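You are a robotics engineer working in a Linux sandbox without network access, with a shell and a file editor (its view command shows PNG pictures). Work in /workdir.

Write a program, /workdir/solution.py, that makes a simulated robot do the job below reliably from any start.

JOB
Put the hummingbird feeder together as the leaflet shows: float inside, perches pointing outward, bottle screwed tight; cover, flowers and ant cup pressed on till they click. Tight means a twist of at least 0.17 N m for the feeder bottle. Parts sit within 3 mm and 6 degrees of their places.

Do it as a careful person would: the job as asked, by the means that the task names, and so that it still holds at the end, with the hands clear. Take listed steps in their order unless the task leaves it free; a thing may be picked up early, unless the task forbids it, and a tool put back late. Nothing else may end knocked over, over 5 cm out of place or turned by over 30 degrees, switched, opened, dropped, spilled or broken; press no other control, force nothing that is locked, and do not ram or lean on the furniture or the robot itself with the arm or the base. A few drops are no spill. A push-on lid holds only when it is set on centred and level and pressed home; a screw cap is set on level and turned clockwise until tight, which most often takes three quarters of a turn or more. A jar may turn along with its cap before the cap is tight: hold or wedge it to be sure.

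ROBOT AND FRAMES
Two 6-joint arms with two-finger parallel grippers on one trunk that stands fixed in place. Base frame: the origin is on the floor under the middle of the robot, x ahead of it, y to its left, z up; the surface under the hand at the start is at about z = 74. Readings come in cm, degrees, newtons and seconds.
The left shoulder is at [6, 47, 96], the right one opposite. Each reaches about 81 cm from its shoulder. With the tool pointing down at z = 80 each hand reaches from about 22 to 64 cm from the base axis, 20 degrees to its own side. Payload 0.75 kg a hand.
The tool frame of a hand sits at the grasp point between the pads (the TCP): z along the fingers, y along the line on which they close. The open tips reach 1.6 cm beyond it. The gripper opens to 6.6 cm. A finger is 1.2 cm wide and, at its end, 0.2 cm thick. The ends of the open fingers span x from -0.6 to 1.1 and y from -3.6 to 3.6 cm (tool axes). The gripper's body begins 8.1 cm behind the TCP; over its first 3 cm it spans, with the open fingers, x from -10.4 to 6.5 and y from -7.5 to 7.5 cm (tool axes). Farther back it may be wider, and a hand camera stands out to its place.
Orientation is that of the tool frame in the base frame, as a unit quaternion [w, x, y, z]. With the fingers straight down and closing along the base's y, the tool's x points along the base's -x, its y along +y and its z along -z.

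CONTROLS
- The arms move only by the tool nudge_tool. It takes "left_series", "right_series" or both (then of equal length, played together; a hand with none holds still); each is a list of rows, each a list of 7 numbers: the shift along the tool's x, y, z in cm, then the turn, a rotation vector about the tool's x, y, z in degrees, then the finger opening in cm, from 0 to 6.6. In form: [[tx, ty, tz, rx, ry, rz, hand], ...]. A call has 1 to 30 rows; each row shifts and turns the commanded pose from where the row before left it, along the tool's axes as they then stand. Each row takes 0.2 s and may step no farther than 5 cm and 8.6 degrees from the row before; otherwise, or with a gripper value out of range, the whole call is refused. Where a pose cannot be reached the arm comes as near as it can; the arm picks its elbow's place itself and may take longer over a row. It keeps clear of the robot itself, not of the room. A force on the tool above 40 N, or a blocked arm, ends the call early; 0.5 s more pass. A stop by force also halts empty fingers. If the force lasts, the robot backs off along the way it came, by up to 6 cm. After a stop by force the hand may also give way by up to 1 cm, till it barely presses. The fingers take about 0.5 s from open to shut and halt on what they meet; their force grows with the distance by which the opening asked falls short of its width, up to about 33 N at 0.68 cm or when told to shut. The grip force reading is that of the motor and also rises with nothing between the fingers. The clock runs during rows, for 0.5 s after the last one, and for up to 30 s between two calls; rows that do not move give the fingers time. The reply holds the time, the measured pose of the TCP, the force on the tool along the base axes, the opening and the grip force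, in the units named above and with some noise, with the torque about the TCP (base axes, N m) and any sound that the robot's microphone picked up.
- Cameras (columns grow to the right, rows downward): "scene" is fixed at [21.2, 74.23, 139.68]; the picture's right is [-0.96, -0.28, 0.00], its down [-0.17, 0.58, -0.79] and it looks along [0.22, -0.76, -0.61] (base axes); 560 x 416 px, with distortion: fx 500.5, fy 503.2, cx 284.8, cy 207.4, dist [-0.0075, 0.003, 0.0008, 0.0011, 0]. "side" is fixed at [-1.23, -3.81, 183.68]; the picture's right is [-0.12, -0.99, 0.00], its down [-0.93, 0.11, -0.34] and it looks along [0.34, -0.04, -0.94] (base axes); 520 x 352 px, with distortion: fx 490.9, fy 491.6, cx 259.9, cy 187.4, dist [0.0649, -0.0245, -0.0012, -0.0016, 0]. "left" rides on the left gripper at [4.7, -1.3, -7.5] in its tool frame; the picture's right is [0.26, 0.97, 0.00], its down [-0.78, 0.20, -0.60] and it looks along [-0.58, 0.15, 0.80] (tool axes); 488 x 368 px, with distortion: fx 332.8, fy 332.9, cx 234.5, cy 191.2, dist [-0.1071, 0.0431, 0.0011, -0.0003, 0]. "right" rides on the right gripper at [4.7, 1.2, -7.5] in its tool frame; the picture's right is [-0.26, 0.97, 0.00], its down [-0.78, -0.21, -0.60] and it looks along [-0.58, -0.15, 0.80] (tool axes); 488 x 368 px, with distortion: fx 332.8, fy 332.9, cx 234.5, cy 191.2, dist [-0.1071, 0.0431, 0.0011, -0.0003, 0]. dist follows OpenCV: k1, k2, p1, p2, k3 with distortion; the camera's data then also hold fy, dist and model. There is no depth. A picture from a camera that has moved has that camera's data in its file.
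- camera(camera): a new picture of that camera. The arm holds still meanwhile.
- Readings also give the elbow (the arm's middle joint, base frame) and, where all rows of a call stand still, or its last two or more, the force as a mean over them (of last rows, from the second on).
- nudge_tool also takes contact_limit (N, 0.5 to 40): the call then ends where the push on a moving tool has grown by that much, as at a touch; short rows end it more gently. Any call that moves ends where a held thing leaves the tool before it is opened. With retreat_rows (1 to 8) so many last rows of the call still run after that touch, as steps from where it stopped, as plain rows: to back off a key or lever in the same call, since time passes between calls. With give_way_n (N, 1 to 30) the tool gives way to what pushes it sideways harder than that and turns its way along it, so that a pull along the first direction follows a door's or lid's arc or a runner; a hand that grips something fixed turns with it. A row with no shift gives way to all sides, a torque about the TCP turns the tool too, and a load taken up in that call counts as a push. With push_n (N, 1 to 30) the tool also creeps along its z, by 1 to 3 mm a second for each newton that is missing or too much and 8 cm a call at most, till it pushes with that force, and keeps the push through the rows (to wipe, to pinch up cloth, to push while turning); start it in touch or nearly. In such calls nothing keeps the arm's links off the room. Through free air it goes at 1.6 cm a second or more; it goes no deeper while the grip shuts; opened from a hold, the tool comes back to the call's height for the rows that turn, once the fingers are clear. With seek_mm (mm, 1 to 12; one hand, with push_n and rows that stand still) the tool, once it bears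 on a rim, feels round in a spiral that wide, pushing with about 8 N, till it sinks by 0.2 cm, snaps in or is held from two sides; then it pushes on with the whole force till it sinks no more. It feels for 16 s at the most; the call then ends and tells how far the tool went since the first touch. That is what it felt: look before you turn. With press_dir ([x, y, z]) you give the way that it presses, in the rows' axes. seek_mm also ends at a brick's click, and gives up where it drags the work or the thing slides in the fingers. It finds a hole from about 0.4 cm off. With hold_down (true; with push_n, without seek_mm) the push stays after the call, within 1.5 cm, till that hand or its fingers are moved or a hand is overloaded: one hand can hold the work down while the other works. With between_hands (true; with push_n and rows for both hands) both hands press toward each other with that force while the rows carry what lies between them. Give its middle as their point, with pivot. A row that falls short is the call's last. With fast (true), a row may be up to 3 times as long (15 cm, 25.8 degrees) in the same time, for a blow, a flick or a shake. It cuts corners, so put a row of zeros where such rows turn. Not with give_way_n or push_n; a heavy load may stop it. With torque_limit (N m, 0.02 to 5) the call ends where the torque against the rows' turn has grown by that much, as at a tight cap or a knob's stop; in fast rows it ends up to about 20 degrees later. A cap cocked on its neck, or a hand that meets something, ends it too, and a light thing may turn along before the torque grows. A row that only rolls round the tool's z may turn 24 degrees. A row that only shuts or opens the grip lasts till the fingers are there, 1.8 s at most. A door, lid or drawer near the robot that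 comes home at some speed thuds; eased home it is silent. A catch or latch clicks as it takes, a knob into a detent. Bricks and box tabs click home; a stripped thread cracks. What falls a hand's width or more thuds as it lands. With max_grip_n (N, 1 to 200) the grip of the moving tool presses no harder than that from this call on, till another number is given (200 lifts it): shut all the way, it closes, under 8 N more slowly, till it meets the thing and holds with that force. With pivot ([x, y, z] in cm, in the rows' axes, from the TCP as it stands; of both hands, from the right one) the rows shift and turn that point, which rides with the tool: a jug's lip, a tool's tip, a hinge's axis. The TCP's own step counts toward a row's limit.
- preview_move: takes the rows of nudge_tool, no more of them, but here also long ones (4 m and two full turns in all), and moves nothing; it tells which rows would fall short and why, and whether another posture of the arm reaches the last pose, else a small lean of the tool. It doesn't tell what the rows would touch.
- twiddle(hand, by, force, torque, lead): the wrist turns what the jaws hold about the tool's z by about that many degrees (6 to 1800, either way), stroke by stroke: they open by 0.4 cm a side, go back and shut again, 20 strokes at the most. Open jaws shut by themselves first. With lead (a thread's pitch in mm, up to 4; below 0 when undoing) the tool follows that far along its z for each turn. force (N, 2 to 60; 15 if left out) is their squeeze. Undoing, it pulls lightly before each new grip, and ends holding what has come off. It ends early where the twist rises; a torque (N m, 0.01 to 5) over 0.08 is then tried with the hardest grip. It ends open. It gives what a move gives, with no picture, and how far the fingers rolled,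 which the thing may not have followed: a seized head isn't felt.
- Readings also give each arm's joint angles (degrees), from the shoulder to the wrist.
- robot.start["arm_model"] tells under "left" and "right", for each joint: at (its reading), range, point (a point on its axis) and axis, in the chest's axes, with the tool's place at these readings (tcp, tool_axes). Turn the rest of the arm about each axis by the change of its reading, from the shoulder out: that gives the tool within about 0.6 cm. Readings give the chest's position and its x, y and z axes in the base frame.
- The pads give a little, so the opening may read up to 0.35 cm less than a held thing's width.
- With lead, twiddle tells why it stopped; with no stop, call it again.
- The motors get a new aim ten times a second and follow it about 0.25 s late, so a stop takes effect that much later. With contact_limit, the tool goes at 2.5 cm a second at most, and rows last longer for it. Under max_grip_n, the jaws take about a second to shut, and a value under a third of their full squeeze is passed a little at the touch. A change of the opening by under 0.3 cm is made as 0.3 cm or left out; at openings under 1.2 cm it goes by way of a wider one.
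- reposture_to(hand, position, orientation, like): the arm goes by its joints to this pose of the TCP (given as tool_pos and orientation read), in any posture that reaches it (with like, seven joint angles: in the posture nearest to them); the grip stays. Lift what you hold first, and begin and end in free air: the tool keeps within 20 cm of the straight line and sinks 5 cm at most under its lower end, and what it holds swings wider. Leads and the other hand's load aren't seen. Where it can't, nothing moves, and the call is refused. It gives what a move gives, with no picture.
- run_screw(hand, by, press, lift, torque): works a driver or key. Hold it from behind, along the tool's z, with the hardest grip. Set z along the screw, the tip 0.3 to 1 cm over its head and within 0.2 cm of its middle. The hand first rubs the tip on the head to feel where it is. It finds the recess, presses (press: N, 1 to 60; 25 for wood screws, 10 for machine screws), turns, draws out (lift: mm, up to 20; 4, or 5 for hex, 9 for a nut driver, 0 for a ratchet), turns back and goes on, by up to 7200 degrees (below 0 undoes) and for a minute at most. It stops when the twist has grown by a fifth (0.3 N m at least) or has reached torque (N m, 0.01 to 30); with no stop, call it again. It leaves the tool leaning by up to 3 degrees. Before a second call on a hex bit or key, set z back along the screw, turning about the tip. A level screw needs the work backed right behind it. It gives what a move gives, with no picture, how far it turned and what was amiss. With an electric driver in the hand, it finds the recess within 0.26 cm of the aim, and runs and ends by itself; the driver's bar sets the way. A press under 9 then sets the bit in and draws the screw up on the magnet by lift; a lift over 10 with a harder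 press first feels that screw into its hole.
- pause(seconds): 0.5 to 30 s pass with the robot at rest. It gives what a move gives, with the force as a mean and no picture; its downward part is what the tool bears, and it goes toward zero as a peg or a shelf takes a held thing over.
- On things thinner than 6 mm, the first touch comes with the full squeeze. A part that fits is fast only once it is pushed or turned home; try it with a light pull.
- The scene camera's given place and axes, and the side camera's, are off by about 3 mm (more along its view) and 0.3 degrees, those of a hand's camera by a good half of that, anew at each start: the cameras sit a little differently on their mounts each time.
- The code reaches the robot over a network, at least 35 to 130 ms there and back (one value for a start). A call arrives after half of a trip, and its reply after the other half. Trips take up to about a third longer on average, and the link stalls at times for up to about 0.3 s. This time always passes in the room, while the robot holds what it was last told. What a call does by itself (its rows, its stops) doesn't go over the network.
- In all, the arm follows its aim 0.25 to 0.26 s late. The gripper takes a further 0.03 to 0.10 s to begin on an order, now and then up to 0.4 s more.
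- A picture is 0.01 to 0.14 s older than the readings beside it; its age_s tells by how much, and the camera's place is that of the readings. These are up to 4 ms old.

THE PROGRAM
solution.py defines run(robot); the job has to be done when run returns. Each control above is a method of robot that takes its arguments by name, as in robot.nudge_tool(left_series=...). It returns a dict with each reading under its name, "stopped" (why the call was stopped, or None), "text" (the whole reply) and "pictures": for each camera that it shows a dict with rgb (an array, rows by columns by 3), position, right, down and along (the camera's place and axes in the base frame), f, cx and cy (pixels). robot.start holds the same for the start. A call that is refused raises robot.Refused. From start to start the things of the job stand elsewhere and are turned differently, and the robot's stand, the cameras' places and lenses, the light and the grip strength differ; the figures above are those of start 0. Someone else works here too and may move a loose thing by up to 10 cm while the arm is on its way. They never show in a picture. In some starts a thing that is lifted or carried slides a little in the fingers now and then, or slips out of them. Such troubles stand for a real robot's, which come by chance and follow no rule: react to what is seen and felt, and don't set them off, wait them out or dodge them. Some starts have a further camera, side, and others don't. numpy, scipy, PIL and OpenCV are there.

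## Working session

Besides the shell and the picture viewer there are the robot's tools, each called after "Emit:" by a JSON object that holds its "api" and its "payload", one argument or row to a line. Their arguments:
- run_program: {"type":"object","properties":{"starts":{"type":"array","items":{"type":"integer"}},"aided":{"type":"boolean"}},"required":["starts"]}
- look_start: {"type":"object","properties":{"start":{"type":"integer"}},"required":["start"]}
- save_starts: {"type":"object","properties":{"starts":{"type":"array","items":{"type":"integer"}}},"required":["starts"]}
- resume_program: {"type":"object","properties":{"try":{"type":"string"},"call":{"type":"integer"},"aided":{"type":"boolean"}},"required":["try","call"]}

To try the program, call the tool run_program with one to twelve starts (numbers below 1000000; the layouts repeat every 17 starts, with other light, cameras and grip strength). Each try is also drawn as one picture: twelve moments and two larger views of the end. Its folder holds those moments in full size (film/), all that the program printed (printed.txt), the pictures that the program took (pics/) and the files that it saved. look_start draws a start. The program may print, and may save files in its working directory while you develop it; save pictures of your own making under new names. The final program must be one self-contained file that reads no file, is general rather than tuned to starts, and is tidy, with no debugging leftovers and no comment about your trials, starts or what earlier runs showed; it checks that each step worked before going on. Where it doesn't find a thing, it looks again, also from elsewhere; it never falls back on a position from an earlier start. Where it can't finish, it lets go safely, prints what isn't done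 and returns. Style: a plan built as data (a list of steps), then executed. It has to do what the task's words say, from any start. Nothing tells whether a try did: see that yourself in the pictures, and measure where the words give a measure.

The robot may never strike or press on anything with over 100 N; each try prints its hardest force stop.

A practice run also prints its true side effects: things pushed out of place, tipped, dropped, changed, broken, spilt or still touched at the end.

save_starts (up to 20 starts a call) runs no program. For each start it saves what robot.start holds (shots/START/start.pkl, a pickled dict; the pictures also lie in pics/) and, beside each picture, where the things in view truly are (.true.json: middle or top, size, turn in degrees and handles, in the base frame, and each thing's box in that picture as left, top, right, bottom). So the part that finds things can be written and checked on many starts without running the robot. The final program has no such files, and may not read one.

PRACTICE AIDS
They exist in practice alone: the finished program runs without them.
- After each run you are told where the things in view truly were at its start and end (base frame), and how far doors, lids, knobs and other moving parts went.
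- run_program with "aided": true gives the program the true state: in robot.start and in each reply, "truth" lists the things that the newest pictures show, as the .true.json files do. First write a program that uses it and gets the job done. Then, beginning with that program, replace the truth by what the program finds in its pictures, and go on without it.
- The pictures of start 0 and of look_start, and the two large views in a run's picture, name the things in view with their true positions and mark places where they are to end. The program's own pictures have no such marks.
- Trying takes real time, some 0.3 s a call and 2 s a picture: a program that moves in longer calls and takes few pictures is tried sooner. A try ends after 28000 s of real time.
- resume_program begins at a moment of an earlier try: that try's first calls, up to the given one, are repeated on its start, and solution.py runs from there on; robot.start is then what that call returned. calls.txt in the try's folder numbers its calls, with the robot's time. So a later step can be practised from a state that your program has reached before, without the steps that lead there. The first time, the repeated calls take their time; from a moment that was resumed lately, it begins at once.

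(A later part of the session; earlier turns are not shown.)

```bash
cd /workdir && ls && wc -l src/*.py feeder.py && cat build.sh && cat src/20_arm.py
```

```text
__pycache__
a.txt
b.txt
build.sh
c1.py
cal1.py
cal2.py
cal_004_start13.pkl
cl.py
cov.py
data.py
dev.py
drop.py
dry.py
e1.py
e2.py
e3.py
e4.py
e5.py
e6.py
ed.py
ex.py
exp.py
fake.py
feeder.py
fr1.py
fr2.py
fr3.py
g1.py
g2.py
g3.py
geo.py
h1.py
h2.py
h3.py
h4.py
j1.py
j10.py
j11.py
j12.py
j13.py
j14.py
j15.py
j16.py
j17.py
j18.py
j19.py
j2.py
j20.py
j21.py
j3.py
j4.py
j5.py
j6.py
j7.py
j8.py
j9.py
k1.py
k10.py
k11.py
k12.py
k13.py
k14.py
k15.py
k16.py
k17.py
k2.py
k3.py
k4.py
k5.py
k6.py
k7.py
k8.py
k9.py
lg.sh
lib.py
m1.py
m2.py
m3.py
m4.py
m5.py
mix.py
mont.py
n1.py
n2.py
n3.py
n4.py
o1.py
o2.py
o3.py
o4.py
o5.py
o6.py
o7.py
o8.py
olddry.py
ov.py
p1.py
pics
plot.py
q1.py
q2.py
q3.py
q4.py
rp.py
runs
rv.py
scratch
sets.pkl
sh1.py
sh2.py
shots
solution.py
src
st2.py
start0
state.py
stats.py
t1.py
tools_up.py
variant.json
view
vis.py
xl.sh
   145 src/00_geometry.py
   192 src/10_parts.py
   249 src/20_arm.py
   209 src/30_vision.py
   206 src/35_recognition.py
    50 src/40_calibration.py
   152 src/50_room.py
   243 src/60_scene.py
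   328 src/70_planner.py
   216 src/80_skills.py
   256 src/90_assembly.py
  2266 feeder.py
  4512 total
#!/bin/sh
cd /workdir; python - <<'P'
import glob
open('feeder.py','w').write('\n\n\n'.join(open(f).read().strip('\n') for f in sorted(glob.glob('src/*.py')))+'\n')
P
python -c "import feeder" && wc -l feeder.py
# ---------------------------------------------------------------- the arms

LINKS = [(Z, (0, 0, 0)), (Y, (6, 0, 30)), (Y, (0, 0, 30)), (Z, (0, 0, 0)), (Y, (0, 0, 0)), (Z, (0, 0, 20))]
JOINT_LOW = np.array([-120, -70, 22, -165, 14, -168])
JOINT_HIGH = np.array([120, 66, 160, 165, 120, 168])
DOWN = turn(Y, 180)
PAD = np.array([0.28, 0, 1.55])
STIFFNESS = np.array([5, 4.9, 7.5, 5, 7, 5])
JERKY = np.array([0, 0, 0.5, 0.5, 0, 0.5])
CALIBRATION_SPREAD = np.repeat([2.5, 2.5, 0.15, 0.2, 0.05], 3)


def finger(gap, side, z):
    """Cross-section of a finger at this z of the tool."""
    root = np.clip((PAD[2] - z) / 6.05, 0, 1)
    across = gap / 2 + np.array([0.25 * root, 0.25 + 2.45 * root])
    return grid(np.linspace(-0.3 - 0.75 * root, 0.87 + 1.25 * root, 3), side * across, [z])


HAND_BODY = np.vstack([
    grid((-3.5, -1, 1.5), np.linspace(-7.5, 7.5, 7), (-10.8, -8.1)),
    grid((3.8, 6.5), (-2.5, 0, 2.5), (-10, -6.5)),
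    grid((-10.4, -8.2, -6), (-2.4, 2.4), (-11, -8.5)),
    grid((-13.5, -10, -6), (-2.4, 2.4), (-16, -11.3)),
    grid((-4, 0, 4), (-4, 4), (-23, -20, -17, -14))])


@cache
def finger_points(gap):
    levels = (*np.linspace(1.6, -2, 11), -2.6, -3.4, -4.5, -6.2)
    return np.vstack([finger(gap, side, z) for side in (-1, 1) for z in levels])


class Arm:
    """One arm with its hand camera.

    Joint angles are always those that the motors read. `error` holds what separates them from the
    truth: six joint offsets, the camera's shift and turn on its mount, and a shift of the shoulder.
    """

    def __init__(self, robot, hand):
        self.robot, self.hand = robot, hand
        self.side = 1 if hand == 'left' else -1
        self.shoulder = np.array([6, 47 * self.side, 96.0])
        self.mount = pose_from(np.array([[0.256 * self.side, 0.9666, 0], [-0.776, 0.205 * self.side, -0.5965],
                                         [-0.5765, 0.1525 * self.side, 0.8026]]), [4.7, -1.25 * self.side, -7.57])
        lens = robot.start['pictures'][hand]
        self.lens = np.array([[lens['f'], 0, lens['cx']], [0, lens['fy'], lens['cy']], [0, 0, 1]])
        self.picture_size = np.array(lens['rgb'].shape[1::-1])
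        self.cast = np.ones(3, np.float32)
        self.error, self.strained, self.tip = np.zeros(15), np.zeros(6), PAD
        self.sounds = Counter()
        self.read(robot.start)
        self.opening = min(self.gap, OPEN)
        self.aim = self.q - np.mean(self.play(self.q), 0)

    # kinematics

    def chain(self, q):
        """The nominal frames of the six joints and of the tool."""
        frames = [shift(self.shoulder)]
        for (axis, link), angle in zip(LINKS, np.moveaxis(q, -1, 0)):
            frames.append(frames[-1] @ turn(axis, angle) @ shift(link))
        return frames

    def angles(self, pose):
        """The nominal joint angles for a pose of the tool; NaN where it is out of reach."""
        wrist = origin(pose) - 20 * axis_of(pose) - self.shoulder
        upper, bend, span = np.hypot(6, 30), np.arctan2(6, 30), norm(wrist)
        with np.errstate(invalid='ignore'):
            lean = np.arctan2(norm(wrist[..., :2]), wrist[..., 2]) - np.arccos((36 + span ** 2) / (2 * upper * span))
            elbow = np.pi - np.arccos((upper ** 2 + 900 - span ** 2) / (60 * upper))
        arm = np.degrees([np.arctan2(wrist[..., 1], wrist[..., 0]), lean - bend, elbow + bend])
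        hand = turn(Y, -np.nan_to_num(arm[1] + arm[2])) @ turn(Z, -arm[0]) @ pose
        rest = np.degrees([np.arctan2(hand[..., 1, 2], hand[..., 0, 2]), np.arccos(np.clip(hand[..., 2, 2], -1, 1)),
                           np.arctan2(hand[..., 2, 1], -hand[..., 2, 0])])
        return np.moveaxis(np.concatenate([arm, rest]), 0, -1)

    def tool(self, q):
        return shift(self.error[12:]) @ self.chain(q + self.error[:6])[-1]

    def solve(self, pose):
        """The readings at which the tool truly has this pose; NaN where it is out of reach."""
        q = self.angles(shift(-self.error[12:]) @ pose) - self.error[:6]
        return np.where(((q > JOINT_LOW) & (q < JOINT_HIGH)).all(-1)[..., None], q, np.nan)

    @property
    def pose(self):
        return self.tool(self.q)

    @property
    def rest(self):
        """The posture in which the arm is out of the way."""
        return self.solve(shift([30, 55 * self.side, 102]) @ DOWN)

    @property
    def catches(self):
        """How many catches have been heard to take under this hand, less those that sprang open."""
        return self.sounds['snap'] - self.sounds['pop']

    @property
    def eye(self):
        """The camera's pose in the tool's frame."""
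        return self.mount @ shift(self.error[6:9]) @ rot(self.error[9:12])

    def error_effects(self, q, point):
        """How each entry of `error` shifts and turns a point that rides with the camera."""
        frames = self.chain(q + self.error[:6])
        camera = frames[-1] @ self.eye
        hinges = [(frame[:3, :3] @ axis, origin(frame)) for frame, (axis, _) in zip(frames, LINKS)]
        hinges += [(axis, origin(camera)) for axis in camera[:3, :3].T]
        turns = [np.r_[np.radians(np.cross(axis, point - at)), axis] for axis, at in hinges]
        shifts = [np.r_[axis, 0, 0, 0] for axis in (*camera[:3, :3].T, X, Y, Z)]
        return np.array(turns[:6] + shifts[:3] + turns[6:] + shifts[3:]).T

    # motion

    @staticmethod
    def play(q):
        """How far each joint rests from its aim after rising and after falling: sag and friction."""
        reach = 30.6 * np.sin(np.radians(q[1] + 11.3)) + 30 * np.sin(np.radians(q[1] + q[2])) - 26
        return (np.array([-0.09, 0.25 + 0.01 * reach, 0.0, -0.13, -0.14, -0.1]),
                np.array([0.09, 1.0 + 0.043 * reach, 0.7, 0.13, 0.14, 0.1]))

    def read(self, reply):
        w, x, y, z = reply[self.hand + '_orientation']
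        tool = pose_from(Rotation.from_quat([x, y, z, w]).as_matrix().T, reply[self.hand + '_tool_pos'])
        self.q = self.angles(tool)
        self.gap = reply[self.hand + '_finger_gap']
        self.force, self.torque = (np.array(reply[self.hand + name]) for name in ('_force', '_ft_torque'))
        self.reply = reply

    def send(self, rows, **options):
        """Plays rows of six numbers with the present finger opening."""
        series = [[float(value) for value in (*row, self.opening)] for row in rows]
        self.read(self.robot.nudge_tool(**{self.hand + '_series': series}, **options))
        self.aim = np.clip(self.aim, *(self.q + self.strained - self.play(self.q)[::-1]))
        self.sounds.update(str(self.reply.get('heard')).split(', '))
        return self.reply

    def insist(self, rows):
        """Plays rows that have to run to their end."""
        reply = self.send(rows)
        if reply['stopped'] or any('out of reach' in key for key in reply):
            self.aim = self.q - np.mean(self.play(self.q), 0)
            raise Trouble(f"the {self.hand} arm was stopped: {reply['stopped'] or 'out of reach'}")

    def follow(self, path, stride=4.0):
        """Moves through the postures of a path, aiming past each by the play of the joints."""
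        aims, at, heading = [self.aim], self.q, np.zeros(6)
        for q in path:
            moving = np.abs(q - at) > 0.03
            heading, at = np.where(moving, np.sign(q - at), heading), np.where(moving, q, at)
            last, aim = aims[-1], np.where(moving, q - np.where(heading > 0, *self.play(q)), aims[-1])
            if not heading[1]:
                aim[1] = q[1] - np.mean(self.play(q), 0)[1]
            poses = self.chain(np.linspace(last, aim, 9))[-1]
            travel = 8 * twist_to(poses[:-1], poses[1:])
            count = max(norm(travel[:, :3]).max() / stride, norm(travel[:, 3:]).max() / 8, np.abs(aim - last).max() / 9)
            aims += list(np.linspace(last, aim, int(count) + 2)[1:])
        poses = self.chain(np.array(aims))[-1]
        steps = inv(poses[:-1]) @ poses[1:]
        rows = np.c_[origin(steps), rotvec(steps)]
        self.strained = np.zeros(6)
        for first in range(0, len(rows), 30):
            self.aim = aims[min(first + 30, len(rows))]
            self.insist(rows[first:first + 30])
        self.aim = np.where(heading != 0, self.q - np.where(heading > 0, *self.play(self.q)), self.aim)

    def line(self, goal):
        """Postures along the straight way of the tool to a pose."""
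        travel = twist_to(self.pose, goal)
        count = int(max(norm(travel[:3]), norm(travel[3:]) / 4)) + 1
        return self.solve(twisted(self.pose, np.outer(np.arange(1, count + 1) / count, travel)))

    def slide(self, goal):
        path = self.line(goal)
        if np.isnan(path).any():
            raise Trouble(f'the {self.hand} arm cannot reach that far')
        self.follow(path)

    def retreat(self, goal):
        """Slides toward a pose as far as the arm reaches."""
        path = self.line(goal)
        if np.isfinite(path[0, 0]):
            self.follow(path[np.isfinite(path[:, 0]).cumprod() > 0])

    def finely(self, goal, spared=JERKY):
        """A posture for a goal close by that spares the joints which move in jerks."""
        q = self.solve(goal)
        if np.isnan(q).any():
            raise Trouble(f'the {self.hand} arm cannot reach that far')
        posture = np.where(np.abs(q - self.q) < spared, self.q, q)
        for joints, axes in (([0, 1, 4], [0, 1, 2]), ([0, 4], [0, 1])):
            tip = apply(self.tool(posture), self.tip)[0]
            slopes, miss = self.error_effects(posture, tip)[np.ix_(axes, joints)], (apply(goal, self.tip)[0] - tip)[axes]
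            posture[joints] += slopes.T @ np.linalg.solve(slopes @ slopes.T + 0.004 * np.eye(len(axes)), miss)
            if not -0.5 < posture[1] - self.q[1] < 0.05:
                break
            posture[1] = self.q[1]
        return posture

    def miss(self, goal):
        return apply(goal, self.tip)[0] - apply(self.pose, self.tip)[0]

    def settle(self, goal, tolerance):
        """Corrects the place of the tip by the readings: sideways to this tolerance, in height only roughly."""
        for _ in range(5):
            miss = self.miss(goal)
            level = -0.2 < miss[2] < 0.35
            if level and norm(miss[:2]) < tolerance:
                return
            self.follow([self.finely(shift(-miss[2] * level * Z) @ goal, 2.5 * JERKY)])

    def aim_at(self, aim):
        poses = self.chain(np.linspace(self.aim, aim, 3))[-1]
        steps = inv(poses[:-1]) @ poses[1:]
        self.insist(np.c_[origin(steps), rotvec(steps)])
        self.aim = aim

    def yielding(self, force, torque):
        """How far the soft joints give under this force and torque at the tip."""
        slopes = self.error_effects(self.q, apply(self.pose, self.tip)[0])[:, :6]
        return np.r_[force * np.degrees(0.01), torque] @ slopes / STIFFNESS

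    def lean(self, goal, force):
        """Aims at a pose close by in such a way that the tool presses down with this light force if it is held there.

        Only the loaded joints are aimed further; a plain aim beyond the pose would tilt the wrist.
        """
        q = self.finely(goal)
        rising, falling = self.play(q)
        resting = np.clip(q - self.aim + self.strained, rising, falling)
        play = np.where(np.abs(q - self.q) < 0.03, resting, np.where(q > self.q, rising, falling))
        play[1] = rising[1]
        self.strained = self.yielding(-force * Z, np.zeros(3))
        self.aim_at(q - play + self.strained)

    def press(self, force, steps=1):
        """Steps toward a straight push of this force: the arm gives way to all else that it feels, except a twist."""
        for _ in range(steps):
            lever = (origin(self.pose) - apply(self.pose, self.tip)[0]) / 100
            change = 0.7 * self.yielding(self.force - force * Z, (self.torque + np.cross(lever, self.force)) * [1, 1, 0])
            self.aim_at(self.aim + change)
            self.strained = self.aim - self.q + np.mean(self.play(self.q), 0)

    def grip(self, opening):
        self.opening = float(np.clip(opening, 0, OPEN))
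        self.send(np.zeros((1, 6)))
```

```bash
cd /workdir && cat src/80_skills.py
```

```text
# ---------------------------------------------------------------- handling parts

PROBES = turn(Z, 137.5 * np.arange(8))[:, :3, 0] * np.r_[0, np.linspace(0.15, 0.32, 7)][:, None]


class Handler(Planner):
    """Takes parts, carries them, sets them down and pushes them into their seats."""

    def __init__(self, robot):
        super().__init__(robot)
        self.move = self.venture = None

    def go_to(self, arm, pose):
        posture = arm.solve(pose)
        if np.isnan(posture).any():
            raise Trouble(f'the {arm.hand} arm cannot reach that far')
        self.go(arm, posture)

    def pick(self, move):
        """Takes a thing and lifts it; False if it has turned out to lie otherwise than was thought."""
        arm, thing, planned = move.arm, move.thing, move.thing.pose
        self.use(arm)
        self.venture = planned @ move.grasp
        arm.opening = arm.gap = move.grip.gap
        self.go(arm, self.side_step(arm, thing.pose @ move.grasp @ shift(-HOVER * Z), marks_of(thing)))
        views = []
        for distance in (2.5, 0):
            views.append(self.photograph(arm))
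            if not self.locate(thing, views) and (distance or not self.locate(thing, views[:1])):
                self.inspect(arm, thing)
                return False
            change = twist_to(planned, thing.pose)
            if norm(change[:3]) > 1 or norm(change[3:]) > 12:
                return False
            goal = thing.pose @ move.grasp
            if distance:
                self.go_to(arm, goal @ shift(-HOVER * Z))
            arm.slide(goal @ shift(-distance * Z))
        arm.tip = PAD
        arm.settle(goal, 0.15)
        arm.grip(0)
        if not self.holds(move):
            self.shunned.append(goal)
            self.let_go(move)
            thing.lost = True
            raise Trouble(f'the fingers missed the {thing.kind.name}')
        self.move, self.venture, move.source = move, move.goal @ move.grasp, thing.pose
        thing.give_to(arm)
        thing.place = shift(-apply(thing.place, move.grip.centre)[0] * Y) @ thing.place
        arm.retreat(shift(3 * Z) @ arm.pose)
        self.check_held(move)
        return True

    @staticmethod
    def holds(move):
        return max(move.grip.width - 0.5, 0.05) < move.arm.gap < move.grip.width + 0.25

    def check_held(self, move):
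        """Makes sure that the part is still in the hand and measures how it lies there; returns the picture."""
        if not self.holds(move):
            raise Trouble(f'the {move.thing.kind.name} is not between the fingers as it should be')
        view, thing = self.photograph(move.arm), move.thing
        share, (_, hidden) = self.measure_held(view, thing).share, self.sight(view, thing)
        if share < 0.3 and in_sight(view, thing.kind, thing.pose, hidden) > 0.3:
            raise Trouble(f'the {thing.kind.name} has turned in the fingers')
        return view

    def let_go(self, move, holder=None):
        """Opens the hand and draws it back; over the table it opens wide, so that nothing stays hooked on a finger."""
        arm, wide = move.arm, min(move.grip.gap + 2.5 * (holder is None), OPEN)
        move.thing.give_to(holder)
        self.move = self.venture = None
        arm.grip(move.grip.gap)
        for back in (1.5, HOVER - 1.5):
            self.open_if_free(arm, wide, move.thing)
            arm.retreat(arm.pose @ shift(-back * Z))
        self.open_if_free(arm, wide, move.thing)

    def lay_down(self, move):
        arm, thing = move.arm, move.thing
        self.go_to(arm, shift(3 * Z) @ move.goal @ inv(thing.place))
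        self.measure_held(self.photograph(arm), thing)
        arm.slide(shift(0.1 * Z) @ move.goal @ inv(thing.place))
        thing.lost = True
        self.let_go(move)
        thing.pose = move.goal if move.rest is None else move.rest

    def put_aside(self, move):
        """Lays a part that could not be brought to its goal on a free spot close by, or back where it was."""
        arm, thing = move.arm, move.thing
        arm.retreat(shift(2.5 * Z) @ arm.pose)
        let_go, resting, cost = self.places_for(thing)
        let_go, resting = (np.concatenate([poses, [move.source]]) for poses in (let_go, resting))
        cost = np.r_[cost + norm(origin(let_go[:-1]) - thing.centre) / 8 + self.random.uniform(0, 1, len(cost)), 8]
        cost += np.minimum(self.effort(arm, let_go @ inv(thing.place), [move.grip], 3, self.obstacles(arm)), 99)
        move.goal, move.rest = let_go[cost.argmin()], resting[cost.argmin()]
        self.lay_down(move)

    def push_out(self, thing):
        """Pushes a part that no hand can take where it lies a little way along the table."""
        arm, (hover, start, *_, end, clear) = self.shove(thing)
        self.use(arm)
        arm.grip(0)
        self.go_to(arm, hover)
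        arm.slide(start)
        thing.pose, thing.lost = shift(SHOVE * unit(origin(end) - origin(start))) @ thing.pose, True
        arm.slide(end)
        arm.retreat(clear)

    def recover(self):
        """Gets the hands empty and clear after a mishap."""
        move = self.move
        if self.venture is not None:
            self.shunned.append(self.venture)
            self.venture = None
        if move:
            move.arm.grip(0)
            if move.arm.gap > min(0.5 * move.grip.width, 0.15):
                self.put_aside(move)
            else:
                move.thing.give_to(None)
                move.thing.pose, move.thing.lost, self.move = on_table(move.thing.kind, move.thing.pose), True, None
        for arm in self.arms:
            if self.clearance(arm, arm.q[None], arm.gap, self.obstacles(arm))[0] < 0.5:
                arm.retreat(arm.pose @ shift(-3 * Z))

    def line_up(self, move, seat, depth):
        """Holds a part just over the mouth of its seat, by pictures of both; returns the tool's pose at home."""
        arm, thing, feeder = move.arm, move.thing, self.feeder

        def goal(height):
            return feeder.pose @ seat @ shift(height * Z) @ inv(thing.place)

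        bottom = thing.kind.bulk.low[2] * Z
        marks = np.vstack([apply(seat, lathe((1.2, depth), sides=12) + bottom), FEEDER_MARKS])
        for _ in range(4):
            self.go(arm, self.side_step(arm, goal(depth + 2), apply(feeder.pose, marks)))
            before = feeder.pose
            if not self.locate(feeder, [self.check_held(move)]):
                self.inspect(arm, feeder)
            elif norm(origin(before) - origin(feeder.pose)) < 1:
                break
        self.go_to(arm, goal(depth + 2))
        arm.slide(goal(depth + 0.6))
        self.locate(feeder, [self.check_held(move)])
        arm.tip = apply(thing.place, bottom)[0]
        return goal(0)

    @staticmethod
    def sink(arm, home, joint):
        """Lowers the held part till it is home or on the rim, pressing harder where it sticks.

        Returns its height over `home` and whether it has clicked.
        """
        height, push, firm, snaps = -arm.miss(home)[2], 0, False, arm.sounds['snap']
        for _ in range(40):
            inside = joint.has_entered(height)
            if firm:
                arm.press(push)
            else:
                arm.lean(shift((height - (0.4 if inside and height > 0.6 else 0.22)) * Z) @ home, push)
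            progress, height = height + arm.miss(home)[2], -arm.miss(home)[2]
            if arm.sounds['snap'] > snaps or height < (-0.5 if joint.force else 0.15):
                break
            if progress > 0.06:
                continue
            if firm or inside and arm.force[2] > 5:
                firm, push = True, push + 2.5 if firm else 9
                if push > joint.force + 2:
                    break
            elif push < (12 if inside else 4 if arm.force[2] < 3 else 1):
                push += 1.5
            else:
                break
        arm.lean(arm.pose, 0)
        return height, arm.sounds['snap'] > snaps

    def press_again(self, move, joint):
        """Grips a part that has sprung out of its catch afresh, so that it is not held askew, and presses it home."""
        arm, thing = move.arm, move.thing
        self.locate(self.feeder, [self.photograph(arm)])
        grasp = shift(0.2 * Z) @ thing.pose @ move.grasp
        arm.slide(grasp)
        arm.settle(grasp, 0.1)
        try:
            arm.grip(0)
            self.sink(arm, arm.pose, joint)
        finally:
            self.let_go(move, self.feeder)

    def insert(self, move, seat, joint):
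        """Puts the held part into its seat and lets go. Where it meets the rim, it tries spots round about.

        A rim that is met too early shows that the part hangs lower than was thought.
        """
        arm = move.arm
        for _ in range(3):
            home, height = self.line_up(move, seat, joint.depth), joint.depth
            for aside in apply(turn(Z, self.random.uniform(0, 360)), PROBES):
                arm.settle(shift(aside + (height + 0.5) * Z) @ home, 0.06)
                catches = arm.catches
                height, clicked = self.sink(arm, shift(aside) @ home, joint)
                if clicked if joint.clicks else -0.45 < height < 0.43 * joint.depth:
                    self.let_go(move, self.feeder)
                    move.thing.place = seat
                    for _ in range(2):
                        if joint.clicks and arm.catches <= catches:
                            self.press_again(move, joint)
                    return
                if joint.has_entered(height) or height > joint.depth + 0.6:
                    break
                excess = max(height - joint.depth - 0.1, 0)
                home, height = shift(excess * Z) @ home, height - excess
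                arm.retreat(shift(0.6 * Z) @ arm.pose)
            arm.retreat(shift((joint.depth + 2 + arm.miss(home)[2]) * Z) @ arm.pose)
        raise Trouble(f'the {move.thing.kind.name} does not go home')
```

```bash
cd /workdir && cat src/90_assembly.py
```

```text
# ---------------------------------------------------------------- the assembly

SEATED_WITHIN = np.array([0.35, 0.35, 0.35, 8, 8, 15])
THREAD_TURN = 900
THREAD_PITCH = 0.3
AMPLY_TIGHT = 0.17 + 0.06
LOW_ON_BOTTLE = 9.6
WRIST_FRICTION = 0.05


class Assembler(Handler):
    """The steps of the leaflet. Each can be begun again after a mishap."""

    def __init__(self, robot):
        super().__init__(robot)
        self.screwed = 0

    def nearest_arm(self, thing):
        return min(self.arms, key=lambda arm: distance_from(arm, thing.centre) + 0.2 * norm(origin(arm.pose) - thing.centre))

    def look_for_lost(self):
        for thing in [thing for thing in self.things if thing.lost]:
            self.inspect(self.nearest_arm(thing), thing)

    def update(self, kind):
        """Looks for all that is not where it was; if no part of this kind is left, all over the table and on the feeder."""
        self.look_for_lost()
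        if not self.loose(kind):
            aside = self.random.uniform(0, 8)
            self.discover(kind, [view for arm in self.arms for view in self.sweep(arm, aside)])
            self.look_for_lost()
        if not self.loose(kind):
            self.things.append(Thing(kind, self.feeder.pose @ COVER_ON_BASE.seats[0]))
            self.things[-1].lost = True
            self.look_for_lost()
        if not self.loose(kind):
            raise Trouble(f'no {kind.name} is to be seen')

    def mount(self, joint, count=1):
        """Puts on parts of a kind until `count` of them sit."""
        kind = joint.kind
        for _ in range(8):
            if len(self.mounted(kind)) >= count:
                return
            self.update(kind)
            parts, goals = self.loose(kind), self.goals_of(joint)
            seated = [part for part in parts if norm(twist_to(part.pose, goals.poses) / SEATED_WITHIN).min() < kind.clarity ** -2]
            if seated and not joint.clicks:
                seated[0].give_to(self.feeder)
                continue
            move = self.next_move(parts, goals)
            if move.arm is None:
                move = self.clearing(parts, goals)
            if move.arm is None:
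                self.make_way(joint)
                raise Trouble(f'no hand can bring the {kind.name} to its place')
            seat = inv(self.feeder.pose) @ move.goal
            if not self.pick(move):
                continue
            if move.rest is not None:
                self.lay_down(move)
                continue
            self.insert(move, seat, joint)
            if not joint.clicks and not self.confirm(move.arm, move.thing):
                raise Trouble(f'the {kind.name} does not sit in its place')
        if len(self.mounted(kind)) < count:
            raise Trouble(f'the {kind.name} could not be taken')

    def make_way(self, joint):
        """Looks anew at the parts which no hand can bring to their place; if that does not help, moves the feeder or one of them."""
        for part in self.loose(joint.kind):
            part.lost = True
        self.update(joint.kind)
        if self.cover_seat is not None:
            self.bring_within_reach([joint])
        parts = self.loose(joint.kind)
        if self.next_move(parts, self.goals_of(joint)).arm is None:
            self.push_out(parts[self.random.integers(len(parts))])

    def confirm(self, arm, thing):
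        """Looks at a part in its seat; if two pictures show that it is not there, it counts as loose and lost."""
        postures, verdicts = [], []
        while True not in verdicts and verdicts.count(False) < 2 and len(verdicts) < 6:
            if verdicts:
                points = np.vstack([marks_of(thing), apply(self.feeder.pose, FEEDER_MARKS[:12])])
                postures.append(self.viewpoint(arm, points, (20, 28), postures, past=self.tall_things(thing)))
                self.go(arm, postures[-1])
            view = self.photograph(arm)
            verdicts.append(self.sits(view, thing) if self.locate(self.feeder, [view]) else None)
        if True not in verdicts and False in verdicts:
            thing.give_to(None)
            thing.lost = True
        return not thing.lost

    def close_base(self):
        """Presses the cover on; from then on base and cover are one thing."""
        feeder = self.feeder
        if self.cover_seat is None:
            self.mount(COVER_ON_BASE)
            self.things = [thing for thing in self.things if thing.holder is not feeder]
            self.cover_seat = COVER_ON_BASE.seats[0]
            feeder.kind = covered_base(self.cover_seat)
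        arm = self.nearest_arm(feeder)
        self.use(arm)
        self.go(arm, self.viewpoint(arm, apply(feeder.pose, FEEDER_MARKS), (20, 25), slant=30))
        view = self.photograph(arm)
        for _ in range(3):
            if not self.locate(feeder, [view]):
                self.inspect(arm, feeder)
                raise Trouble('the feeder has moved')
            cover = fit([self.sight(view, feeder)], COVER, feeder.pose @ self.cover_seat, np.r_[SEATED[:3], 0.01, 0.01, 3], (4, 3, 2))
            self.cover_seat = COVER_ON_BASE.seats[0] @ turn(Z, rotvec(inv(feeder.pose) @ cover.pose)[2])
            feeder.kind = covered_base(self.cover_seat)

    def bring_within_reach(self, joints, later=(), gain=6):
        """Moves the feeder by its neck if that makes the parts which are still to come easier to put on."""
        for _ in range(4):
            self.update(joints[0].kind)
            move = self.better_site(joints, later)
            if move.cost > -gain:
                break
            if self.pick(move):
                self.lay_down(move)
                self.inspect(move.arm, self.feeder)
                break
        if not self.feeder_stands_flat():
            self.feeder.lost = True
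            raise Trouble('the feeder does not stand flat on the table')

    def tighten_bottle(self):
        """Screws the bottle in from above while pressing down, which keeps the feeder from turning along."""
        feeder, bottle = self.feeder, self.mounted(BOTTLE)[0]
        arm = min(self.arms, key=lambda arm: distance_from(arm, feeder.centre))
        self.use(arm)
        arm.opening, arm.gap, arm.tip = OPEN, OPEN, np.zeros(3)

        def wound_back(height):
            tools = feeder.pose @ shift(height * Z) @ about_z(72) @ DOWN
            return tools[np.nan_to_num(np.abs(arm.solve(tools)[:, 5] + 158), nan=999).argmin()]

        self.go(arm, self.side_step(arm, wound_back(OVER_BOTTLE), apply(feeder.pose, FEEDER_MARKS)))
        if not self.locate(feeder, [self.photograph(arm)]):
            self.inspect(arm, feeder)
        self.go_to(arm, wound_back(OVER_BOTTLE))
        arm.slide(wound_back(LOW_ON_BOTTLE))
        for _ in range(6):
            arm.follow([arm.solve(wound_back(LOW_ON_BOTTLE))])
            self.locate(feeder, [self.photograph(arm)])
            arm.settle(wound_back(LOW_ON_BOTTLE), 0.1)
            turned, twist = self.stroke(arm)
            self.screwed += turned
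            bottle.place = shift(-THREAD_PITCH * min(self.screwed, THREAD_TURN) / 360 * Z) @ BOTTLE_IN_NECK.seats[0]
            if twist > AMPLY_TIGHT:
                break
        arm.retreat(shift((OVER_BOTTLE - LOW_ON_BOTTLE) * Z) @ arm.pose)
        feeder.lost = True
        if twist < AMPLY_TIGHT or self.screwed < 0.6 * THREAD_TURN:
            raise Trouble(f'the bottle has a twist of {twist:.2f} N m after {self.screwed:.0f} degrees')

    def stroke(self, arm):
        """One turn of the wrist with the bottle; returns how far it went and the twist that it ended with."""
        arm.grip(0)
        start, twist = arm.q[5], 0
        try:
            if abs(arm.gap - 5.1) > 0.4:
                raise Trouble('the fingers missed the bottle')
            arm.press(10, steps=3)
            if arm.send(np.tile([0, 0, 0, 0, 0, 12], (int((135 - start) / 12), 1)), torque_limit=0.12)['stopped']:
                arm.aim = arm.q - arm.play(arm.q)[0]
                twist = self.last_twist(arm)
            arm.lean(arm.pose, 0)
        finally:
            arm.grip(OPEN)
        return arm.q[5] - start, twist

    @staticmethod
    def last_twist(arm):
        """Turns on in small steps, pressing ever harder, till the bottle is tight or the wrist is at its end."""
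        twist = 0
        for force in (12, 15, 18, 21):
            arm.press(force, steps=3)
            for _ in range(7):
                if twist > AMPLY_TIGHT or arm.q[5] > 160:
                    return twist
                arm.insist([[0, 0, 0, 0, 0, 4]])
                first = arm.torque[2]
                arm.send(np.zeros((1, 6)))
                twist = min(first, arm.torque[2]) - WRIST_FRICTION
        return twist

    def check_perches(self):
        """Looks whether the perches, which fit loosely, are still in place, and puts back any that is not."""
        arm = self.nearest_arm(self.feeder)
        self.use(arm)
        for perch in self.mounted(PERCH):
            self.confirm(arm, perch)
        self.mount(PERCH_IN_LUG, PERCH.count)

    def check_catches(self):
        if sum(arm.catches for arm in self.arms) < COVER.count + FLOWER.count + CUP.count:
            raise Trouble('a part was heard to spring out of its catch')

    def withdraw(self):
        for arm in self.arms:
            self.park(arm)


@dataclass
class Step:
    name: str
    action: callable
    arguments: tuple = ()


AFTER_FLOWERS = (PERCH_IN_LUG, BOTTLE_IN_NECK, CUP_ON_STUD)
PLAN = [
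    Step('find the parts', Assembler.survey),
    Step('set the float on its pin', Assembler.mount, (FLOAT_ON_PIN,)),
    Step('press the cover on', Assembler.close_base),
    Step('stand the feeder where the flowers reach it', Assembler.bring_within_reach, ([FLOWER_IN_COVER], AFTER_FLOWERS)),
    *(Step(f'press flower {count} on', Assembler.mount, (FLOWER_IN_COVER, count)) for count in (1, 2, 3, 4)),
    Step('stand the feeder where the other parts reach it', Assembler.bring_within_reach, (AFTER_FLOWERS,)),
    *(Step(f'set perch {count} in, pointing outward', Assembler.mount, (PERCH_IN_LUG, count)) for count in (1, 2, 3, 4)),
    Step('stand the feeder where the bottle can be screwed in', Assembler.bring_within_reach, (AFTER_FLOWERS[1:], (), 30)),
    Step('set the bottle into the neck', Assembler.mount, (BOTTLE_IN_NECK,)),
    Step('screw the bottle tight', Assembler.tighten_bottle),
    Step('press the ant cup on', Assembler.mount, (CUP_ON_STUD,)),
    Step('check the perches', Assembler.check_perches),
    Step('check that the catches have held', Assembler.check_catches),
    Step('take the hands away', Assembler.withdraw),
]
ATTEMPTS = 8


def succeeds(robot, action, *arguments):
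    try:
        action(*arguments)
        return True
    except (Trouble, robot.Refused) as trouble:
        print(f'  {trouble}')
        return False


def carry_out(robot, assembler, step):
    return any(succeeds(robot, assembler.recover) and succeeds(robot, step.action, assembler, *step.arguments)
               for _ in range(ATTEMPTS))


def run(robot):
    assembler = Assembler(robot)
    for index, step in enumerate(PLAN):
        if not carry_out(robot, assembler, step):
            carry_out(robot, assembler, PLAN[-1])
            print('Not done:', '; '.join(step.name for step in PLAN[index:]))
            return
    print('The feeder is assembled.')
```

```bash
cd /workdir && cat scratch/dev_solution.py; sed -n 1,200p exp.py | head -120; ls runs | tail -14; awk 'length>130 {print FILENAME": "FNR": "length}' src/*.py
```

```text
import sys; sys.path.insert(0,'/workdir')
from exp import *
def run(robot): full(robot)
"""helpers for experiments on the robot"""
import os; os.environ['OMP_NUM_THREADS']=os.environ['OPENBLAS_NUM_THREADS']='1'
import sys; sys.path.insert(0,'/workdir')
from dev import *
import feeder as F, state, traceback
from feeder import *
def show(v,g=.7): return np.uint8(np.clip(255*(np.maximum(v.image,0)/255)**g,0,255)).copy()
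def overlay(im,v,pose,solids,col=(0,255,255)):
    p,n=v.outline(pose,solids)
    for x,y in project(v.lens,p):
        if 0<=y<im.shape[0]-1 and 0<=x<im.shape[1]-1: im[int(round(y)),int(round(x))]=col
def instrument(cls,P):
    """log calls of the main methods; save overlays of each picture with the state after it was used"""
    os.makedirs('ov',exist_ok=True); last=[]
    def draw(S):
        if last:
            v,n=last[0]; im=show(v)
            for t in S.things:
                if t.kind not in BLOCKS and norm(t.centre-origin(v.camera))<45 and apply(inv(v.camera),t.centre)[0,2]>3:
                    pose=v.arm.tool(v.q)@inv(v.arm.pose)@t.pose if t.is_on(v.arm) else t.pose
                    for sol in [t.kind.solids]+list(t.kind.patches.values()): overlay(im,v,pose,sol,(255,0,255) if t.is_on(v.arm) else (0,255,255))
            cv2.imwrite('ov/%03d.png'%n,im[...,::-1])
    def err(th):
        name={'feeder':'base'}.get(th.kind.name,th.kind.name); ts=[t for t in P.truth or [] if NAMES.get(t['name'])==name]
        if not ts: return ''
        c=apply(th.pose,np.array({'perch':[1.4,0,-.75],'bottle':[0,0,6.35],'ant cup':[0,0,1.9],'base':[0,0,1.3]}.get(name,th.kind.looks.centre)))[0]
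        t=min(ts,key=lambda t:norm(c-t['centre'])); return 'ERR %s tilt %.0f/%s'%((c-t['centre']).round(1),angle_between(axis_of(th.pose),Z),t['tilt'])
    def wrap(name):
        f=getattr(cls,name)
        def g(S,*a,**k):
            th=next((x for x in a if isinstance(x,Thing)),None); before=th.pose if th else None
            r=f(S,*a,**k)
            if name=='photograph': last[:]=[(r,P.n)]; draw(S)
            elif name=='search': F.SCORE='score %.2f share %.2f pts %d'%(r.score,r.share,r.points)
            elif name in('next_move','better_site','clearing'):
                m=r; tl=lambda T:round(angle_between(axis_of(T),-Z))
                P.note('MOVE',name,'%.1f'%m.cost,*((m.thing.kind.name,m.arm.hand,'w',m.grip.width,'tilts',tl(m.thing.pose@m.grasp),tl(m.goal@m.grasp),'from',m.thing.centre,'up',m.thing.pose[2,:3],'to',origin(m.goal),'RELAY' if m.rest is not None else '') if m.arm else ()))
            else:
                P.note(name,th.kind.name,r if name in('locate','sits') else '%.2f/%d'%(r.share,r.points),twist_to(before,th.pose),F.SCORE if name=='locate' else F.LAST if name=='sits' else '',err(th)); draw(S)
            return r
        setattr(cls,name,g)
    for n in ('photograph','locate','measure_held','sits','search','next_move','better_site','clearing'): wrap(n)
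    F.SCORE=F.LAST=''; ofit=F.fit
    def fit(*a,**k):
        m=ofit(*a,**k); F.LAST='share %.2f pts %d'%(m.share,m.points); return m
    F.fit=fit
    osink=cls.sink; oaim=Arm.aim_at; trace=[]
    def aim_at(s,aim):
        oaim(s,aim)
        if trace: trace.append('%.2f,%.2f,%.2f/%.0f,%.0f,%.0f'%(*(-s.miss(trace[0])),*s.force))
    Arm.aim_at=aim_at
    def sink(arm,home,joint):
        trace[:]=[home]
        try: r=osink(arm,home,joint); P.note('SINK %.2f snapped %d'%r,' '.join(trace[1:])); return r
        finally: trace.clear()
    cls.sink=staticmethod(sink); ostroke=cls.stroke
    def stroke(S,arm):
        r=ostroke(S,arm); P.note('STROKE %.0f %.2f z %.2f'%(*r,arm.pose[2,3])); return r
    cls.stroke=stroke; ogrip=Arm.grip
    def grip(s,o):
        ogrip(s,o)
        if o==0: P.note('grip',s.hand,s.gap,s.force,s.reply[s.hand+'_grasp_force'])
    Arm.grip=grip
    osend=Arm.send
    def send(s,rows,**k):
        r=osend(s,rows,**k)
        odd={a:b for a,b in r.items() if not a.startswith(('left_','right_','chest','left joints allow','right joints allow')) and a not in('text','pictures','clock','truth','stops so far') and not a.startswith('stopped in') and b is not None}
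        if odd and odd!={'heard':'snap'}: P.note('  send',s.hand,len(rows),{a:(np.round(b,2) if a=='press_dir' else b) for a,b in k.items()},'gap',s.gap,'F',r[s.hand+'_force'],'T',r[s.hand+'_ft_torque'],odd)
        return r
    Arm.send=send
def rel(S,thing):
    """thing in the feeder's frame"""
    T=inv(S.feeder.pose)@thing.pose; return np.r_[origin(T),rotvec(T)]
def checkpoint(S,P,name,extra=None):
    state.save(F,S,f'state_{P.n}.pkl',extra); P.note('CHECKPOINT',name,P.n)

def resumed(cls,P,run,n):
    S,extra=state.restore(F,cls,P,f'/workdir/runs/{run}/state_{n}.pkl'); P.n=n; return S,extra

def full(robot,resume=None,first=None):
    """the plan with checkpoints; resume=(run,call)"""
    P=Proxy(robot); instrument(Assembler,P); S,i0=(None if resume else Assembler(P)),0
    if resume: S,i0=resumed(Assembler,P,*resume)
    def pr(*a): P.note('PRINT',*a)
    F.print=pr; count=[]; osucc=F.succeeds
    def succeeds(robot,action,*a):
        r=osucc(robot,action,*a)
        if not r:
            state.save(F,S,f'trouble_{P.n}.pkl',i); count.append(i)
            if count.count(i)>3 or P.clock>1500: raise RuntimeError('enough')
        return r
    F.succeeds=succeeds
    try:
        for i,step in list(enumerate(PLAN))[i0 if first is None else first:]:
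            P.note('STEP',i,step.name); state.save(F,S,f'state_{P.n}.pkl',i)
            if not carry_out(P,S,step): P.note('FAILED'); print('FAILED',step.name); carry_out(P,S,PLAN[-1]); return
            if i==0: P.note('found',[(t.kind.name[:3],*t.centre[:2].round().tolist()) for t in S.things])
        P.note('DONE'); print('done')
    except Exception: P.note(traceback.format_exc()); print('CRASH',PLAN[i].name,traceback.format_exc()[-60:])
048_start197
048_start198
049_start199
049_start200
049_start201
049_start202
049_start203
049_start204
049_start205
049_start206
049_start207
049_start208
049_start209
049_start210
src/60_scene.py: 4: 134
src/60_scene.py: 162: 133
src/70_planner.py: 17: 132
src/70_planner.py: 149: 134
src/70_planner.py: 157: 133
src/70_planner.py: 198: 134
src/70_planner.py: 241: 131
src/70_planner.py: 257: 131
src/90_assembly.py: 70: 133
src/90_assembly.py: 111: 134
```

```bash
cd /workdir && cat lg.sh cl.py; ls runs/049_start200; head -c 1500 runs/049_start200/log.txt; head -5 runs/049_start200/calls.txt
```

```text
#!/bin/sh
# lg.sh run from to [pattern] [width]
awk -v a=$2 -v b=$3 '{n=substr($1,2)+0; if ($0 ~ /^\[/) ok=(n>=a && n<=b); if (ok) print}' runs/$1/log.txt | grep -E "${4:-.}" | sed -E 's/ cpu=[0-9]+//; s/  +/ /g; s/\[ /[/g; s/ \]/]/g' | cut -c1-${5:-150}
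"""cl.py run a b : compact list of calls"""
import sys; from dev import *; import feeder as F
from scipy.spatial.transform import Rotation as R
run=sys.argv[1]; a,b=int(sys.argv[2]),int(sys.argv[3])
for n,name,k,r,tag in load(run):
    if a<=n<=b:
        if name=='camera': print(n,'cam'); continue
        h='left' if 'left_series' in k else 'right'
        w,x,y,z=r[h+'_orientation']; ax=R.from_quat([x,y,z,w]).as_matrix()[:,2]
        rows=np.array(k[h+'_series'])
        print(n,h[0],len(rows),'p',np.array(r[h+'_tool_pos']),'ax',np.degrees(ax[:2]).round(1),'q',np.array(r[h+'_joint angles'])[[0,1,3,4,5,6]].round(0).astype(int),'g',r[h+'_finger_gap'],'F',r[h+'_force'],'T',r[h+'_ft_torque'],r.get('heard') or '',(r['stopped'] or '')[:22])
calls.pkl
calls.txt
film
film.png
log.txt
ov
pics
printed.txt
solution.py
state_0.pkl
state_106.pkl
state_146.pkl
state_176.pkl
state_210.pkl
state_246.pkl
state_278.pkl
state_312.pkl
state_406.pkl
state_441.pkl
state_509.pkl
state_558.pkl
state_621.pkl
state_671.pkl
state_686.pkl
state_71.pkl
trouble_449.pkl
[0 t=0 cpu=0] STEP 0 find the parts
[71 t=126 cpu=10] found [('bas', 30.0, 1.0), ('cov', 32.0, 24.0), ('bot', 47.0, -4.0), ('ant', 61.0, -26.0), ('flo', 22.0, 22.0), ('flo', 27.0, 46.0), ('flo', 41.0, 42.0), ('flo', 46.0, 5.0), ('per', 23.0, -37.0), ('per', 22.0, -24.0), ('per', 43.0, -30.0), ('per', 40.0, -39.0), ('flo', 45.0, 11.0), ('blo', 43.0, 29.0), ('blo', 42.0, -16.0), ('blo', 28.0, -23.0)]
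[71 t=126 cpu=10] STEP 1 set the float on its pin
[74 t=141 cpu=10] locate ant cup 0.9322403135375077 [   1.57   -0.19   -2.88  -31.44 -137.47   -0.05] score 0.93 share 0.93 pts 107 ERR [-0.1  0.1  0.1] tilt 0/0
[76 t=145 cpu=11] locate ant cup 0.8775937289398077 [-0.2   0.01  0.29 -0.71 -0.72 -0.2 ] score 0.88 share 0.80 pts 193 ERR [-0.3  0.2  0.3] tilt 1/0
[76 t=145 cpu=12] MOVE next_move 0.2 float left w 1.45 tilts 0 0 from [44.93 10.99 74.9 ] up [-0. -0.  1.] to [29.59  0.96 74.4 ] 
[80 t=160 cpu=13] locate float 0.9681924327731695 [-0.02 -0.    0.03  0.24  0.28  0.17] score 0.97 share 0.96 pts 152 ERR [-0.4  0.3  0. ] tilt 0/0
[83 t=162 cpu=13] locate float 0.9145643970365709 [ 0.   -0.02  0.01  0.19 -0.23 -0.02] score 0.91 share 0.85 pts 268 ERR [-0.4  0.3  0. ] tilt 0/0
[86 t=166 cpu=13] grip left 1.47 [ 2.4 -2.9  0.6] 32.5
[88 t=167 cpu=13] measure_held float 0.85/101 [0.03 0.04 0.04 0.37 0.11 0.09]  ERR [-0.3  0.4  0.1] tilt 1/1
[90 t=170 cpu=13] measure_held float 0.92/110 [-0.03  0.02  0.03  0.43  0.51  0.12]  ERR [-0.3  0.2  0.1] tilt 1/1
[90 t=170 cpu=13] locate base 1 4.6 s nudge_tool
2 5.4 s nudge_tool
3 9.4 s nudge_tool
4 9.5 s camera
5 11.9 s nudge_tool
```

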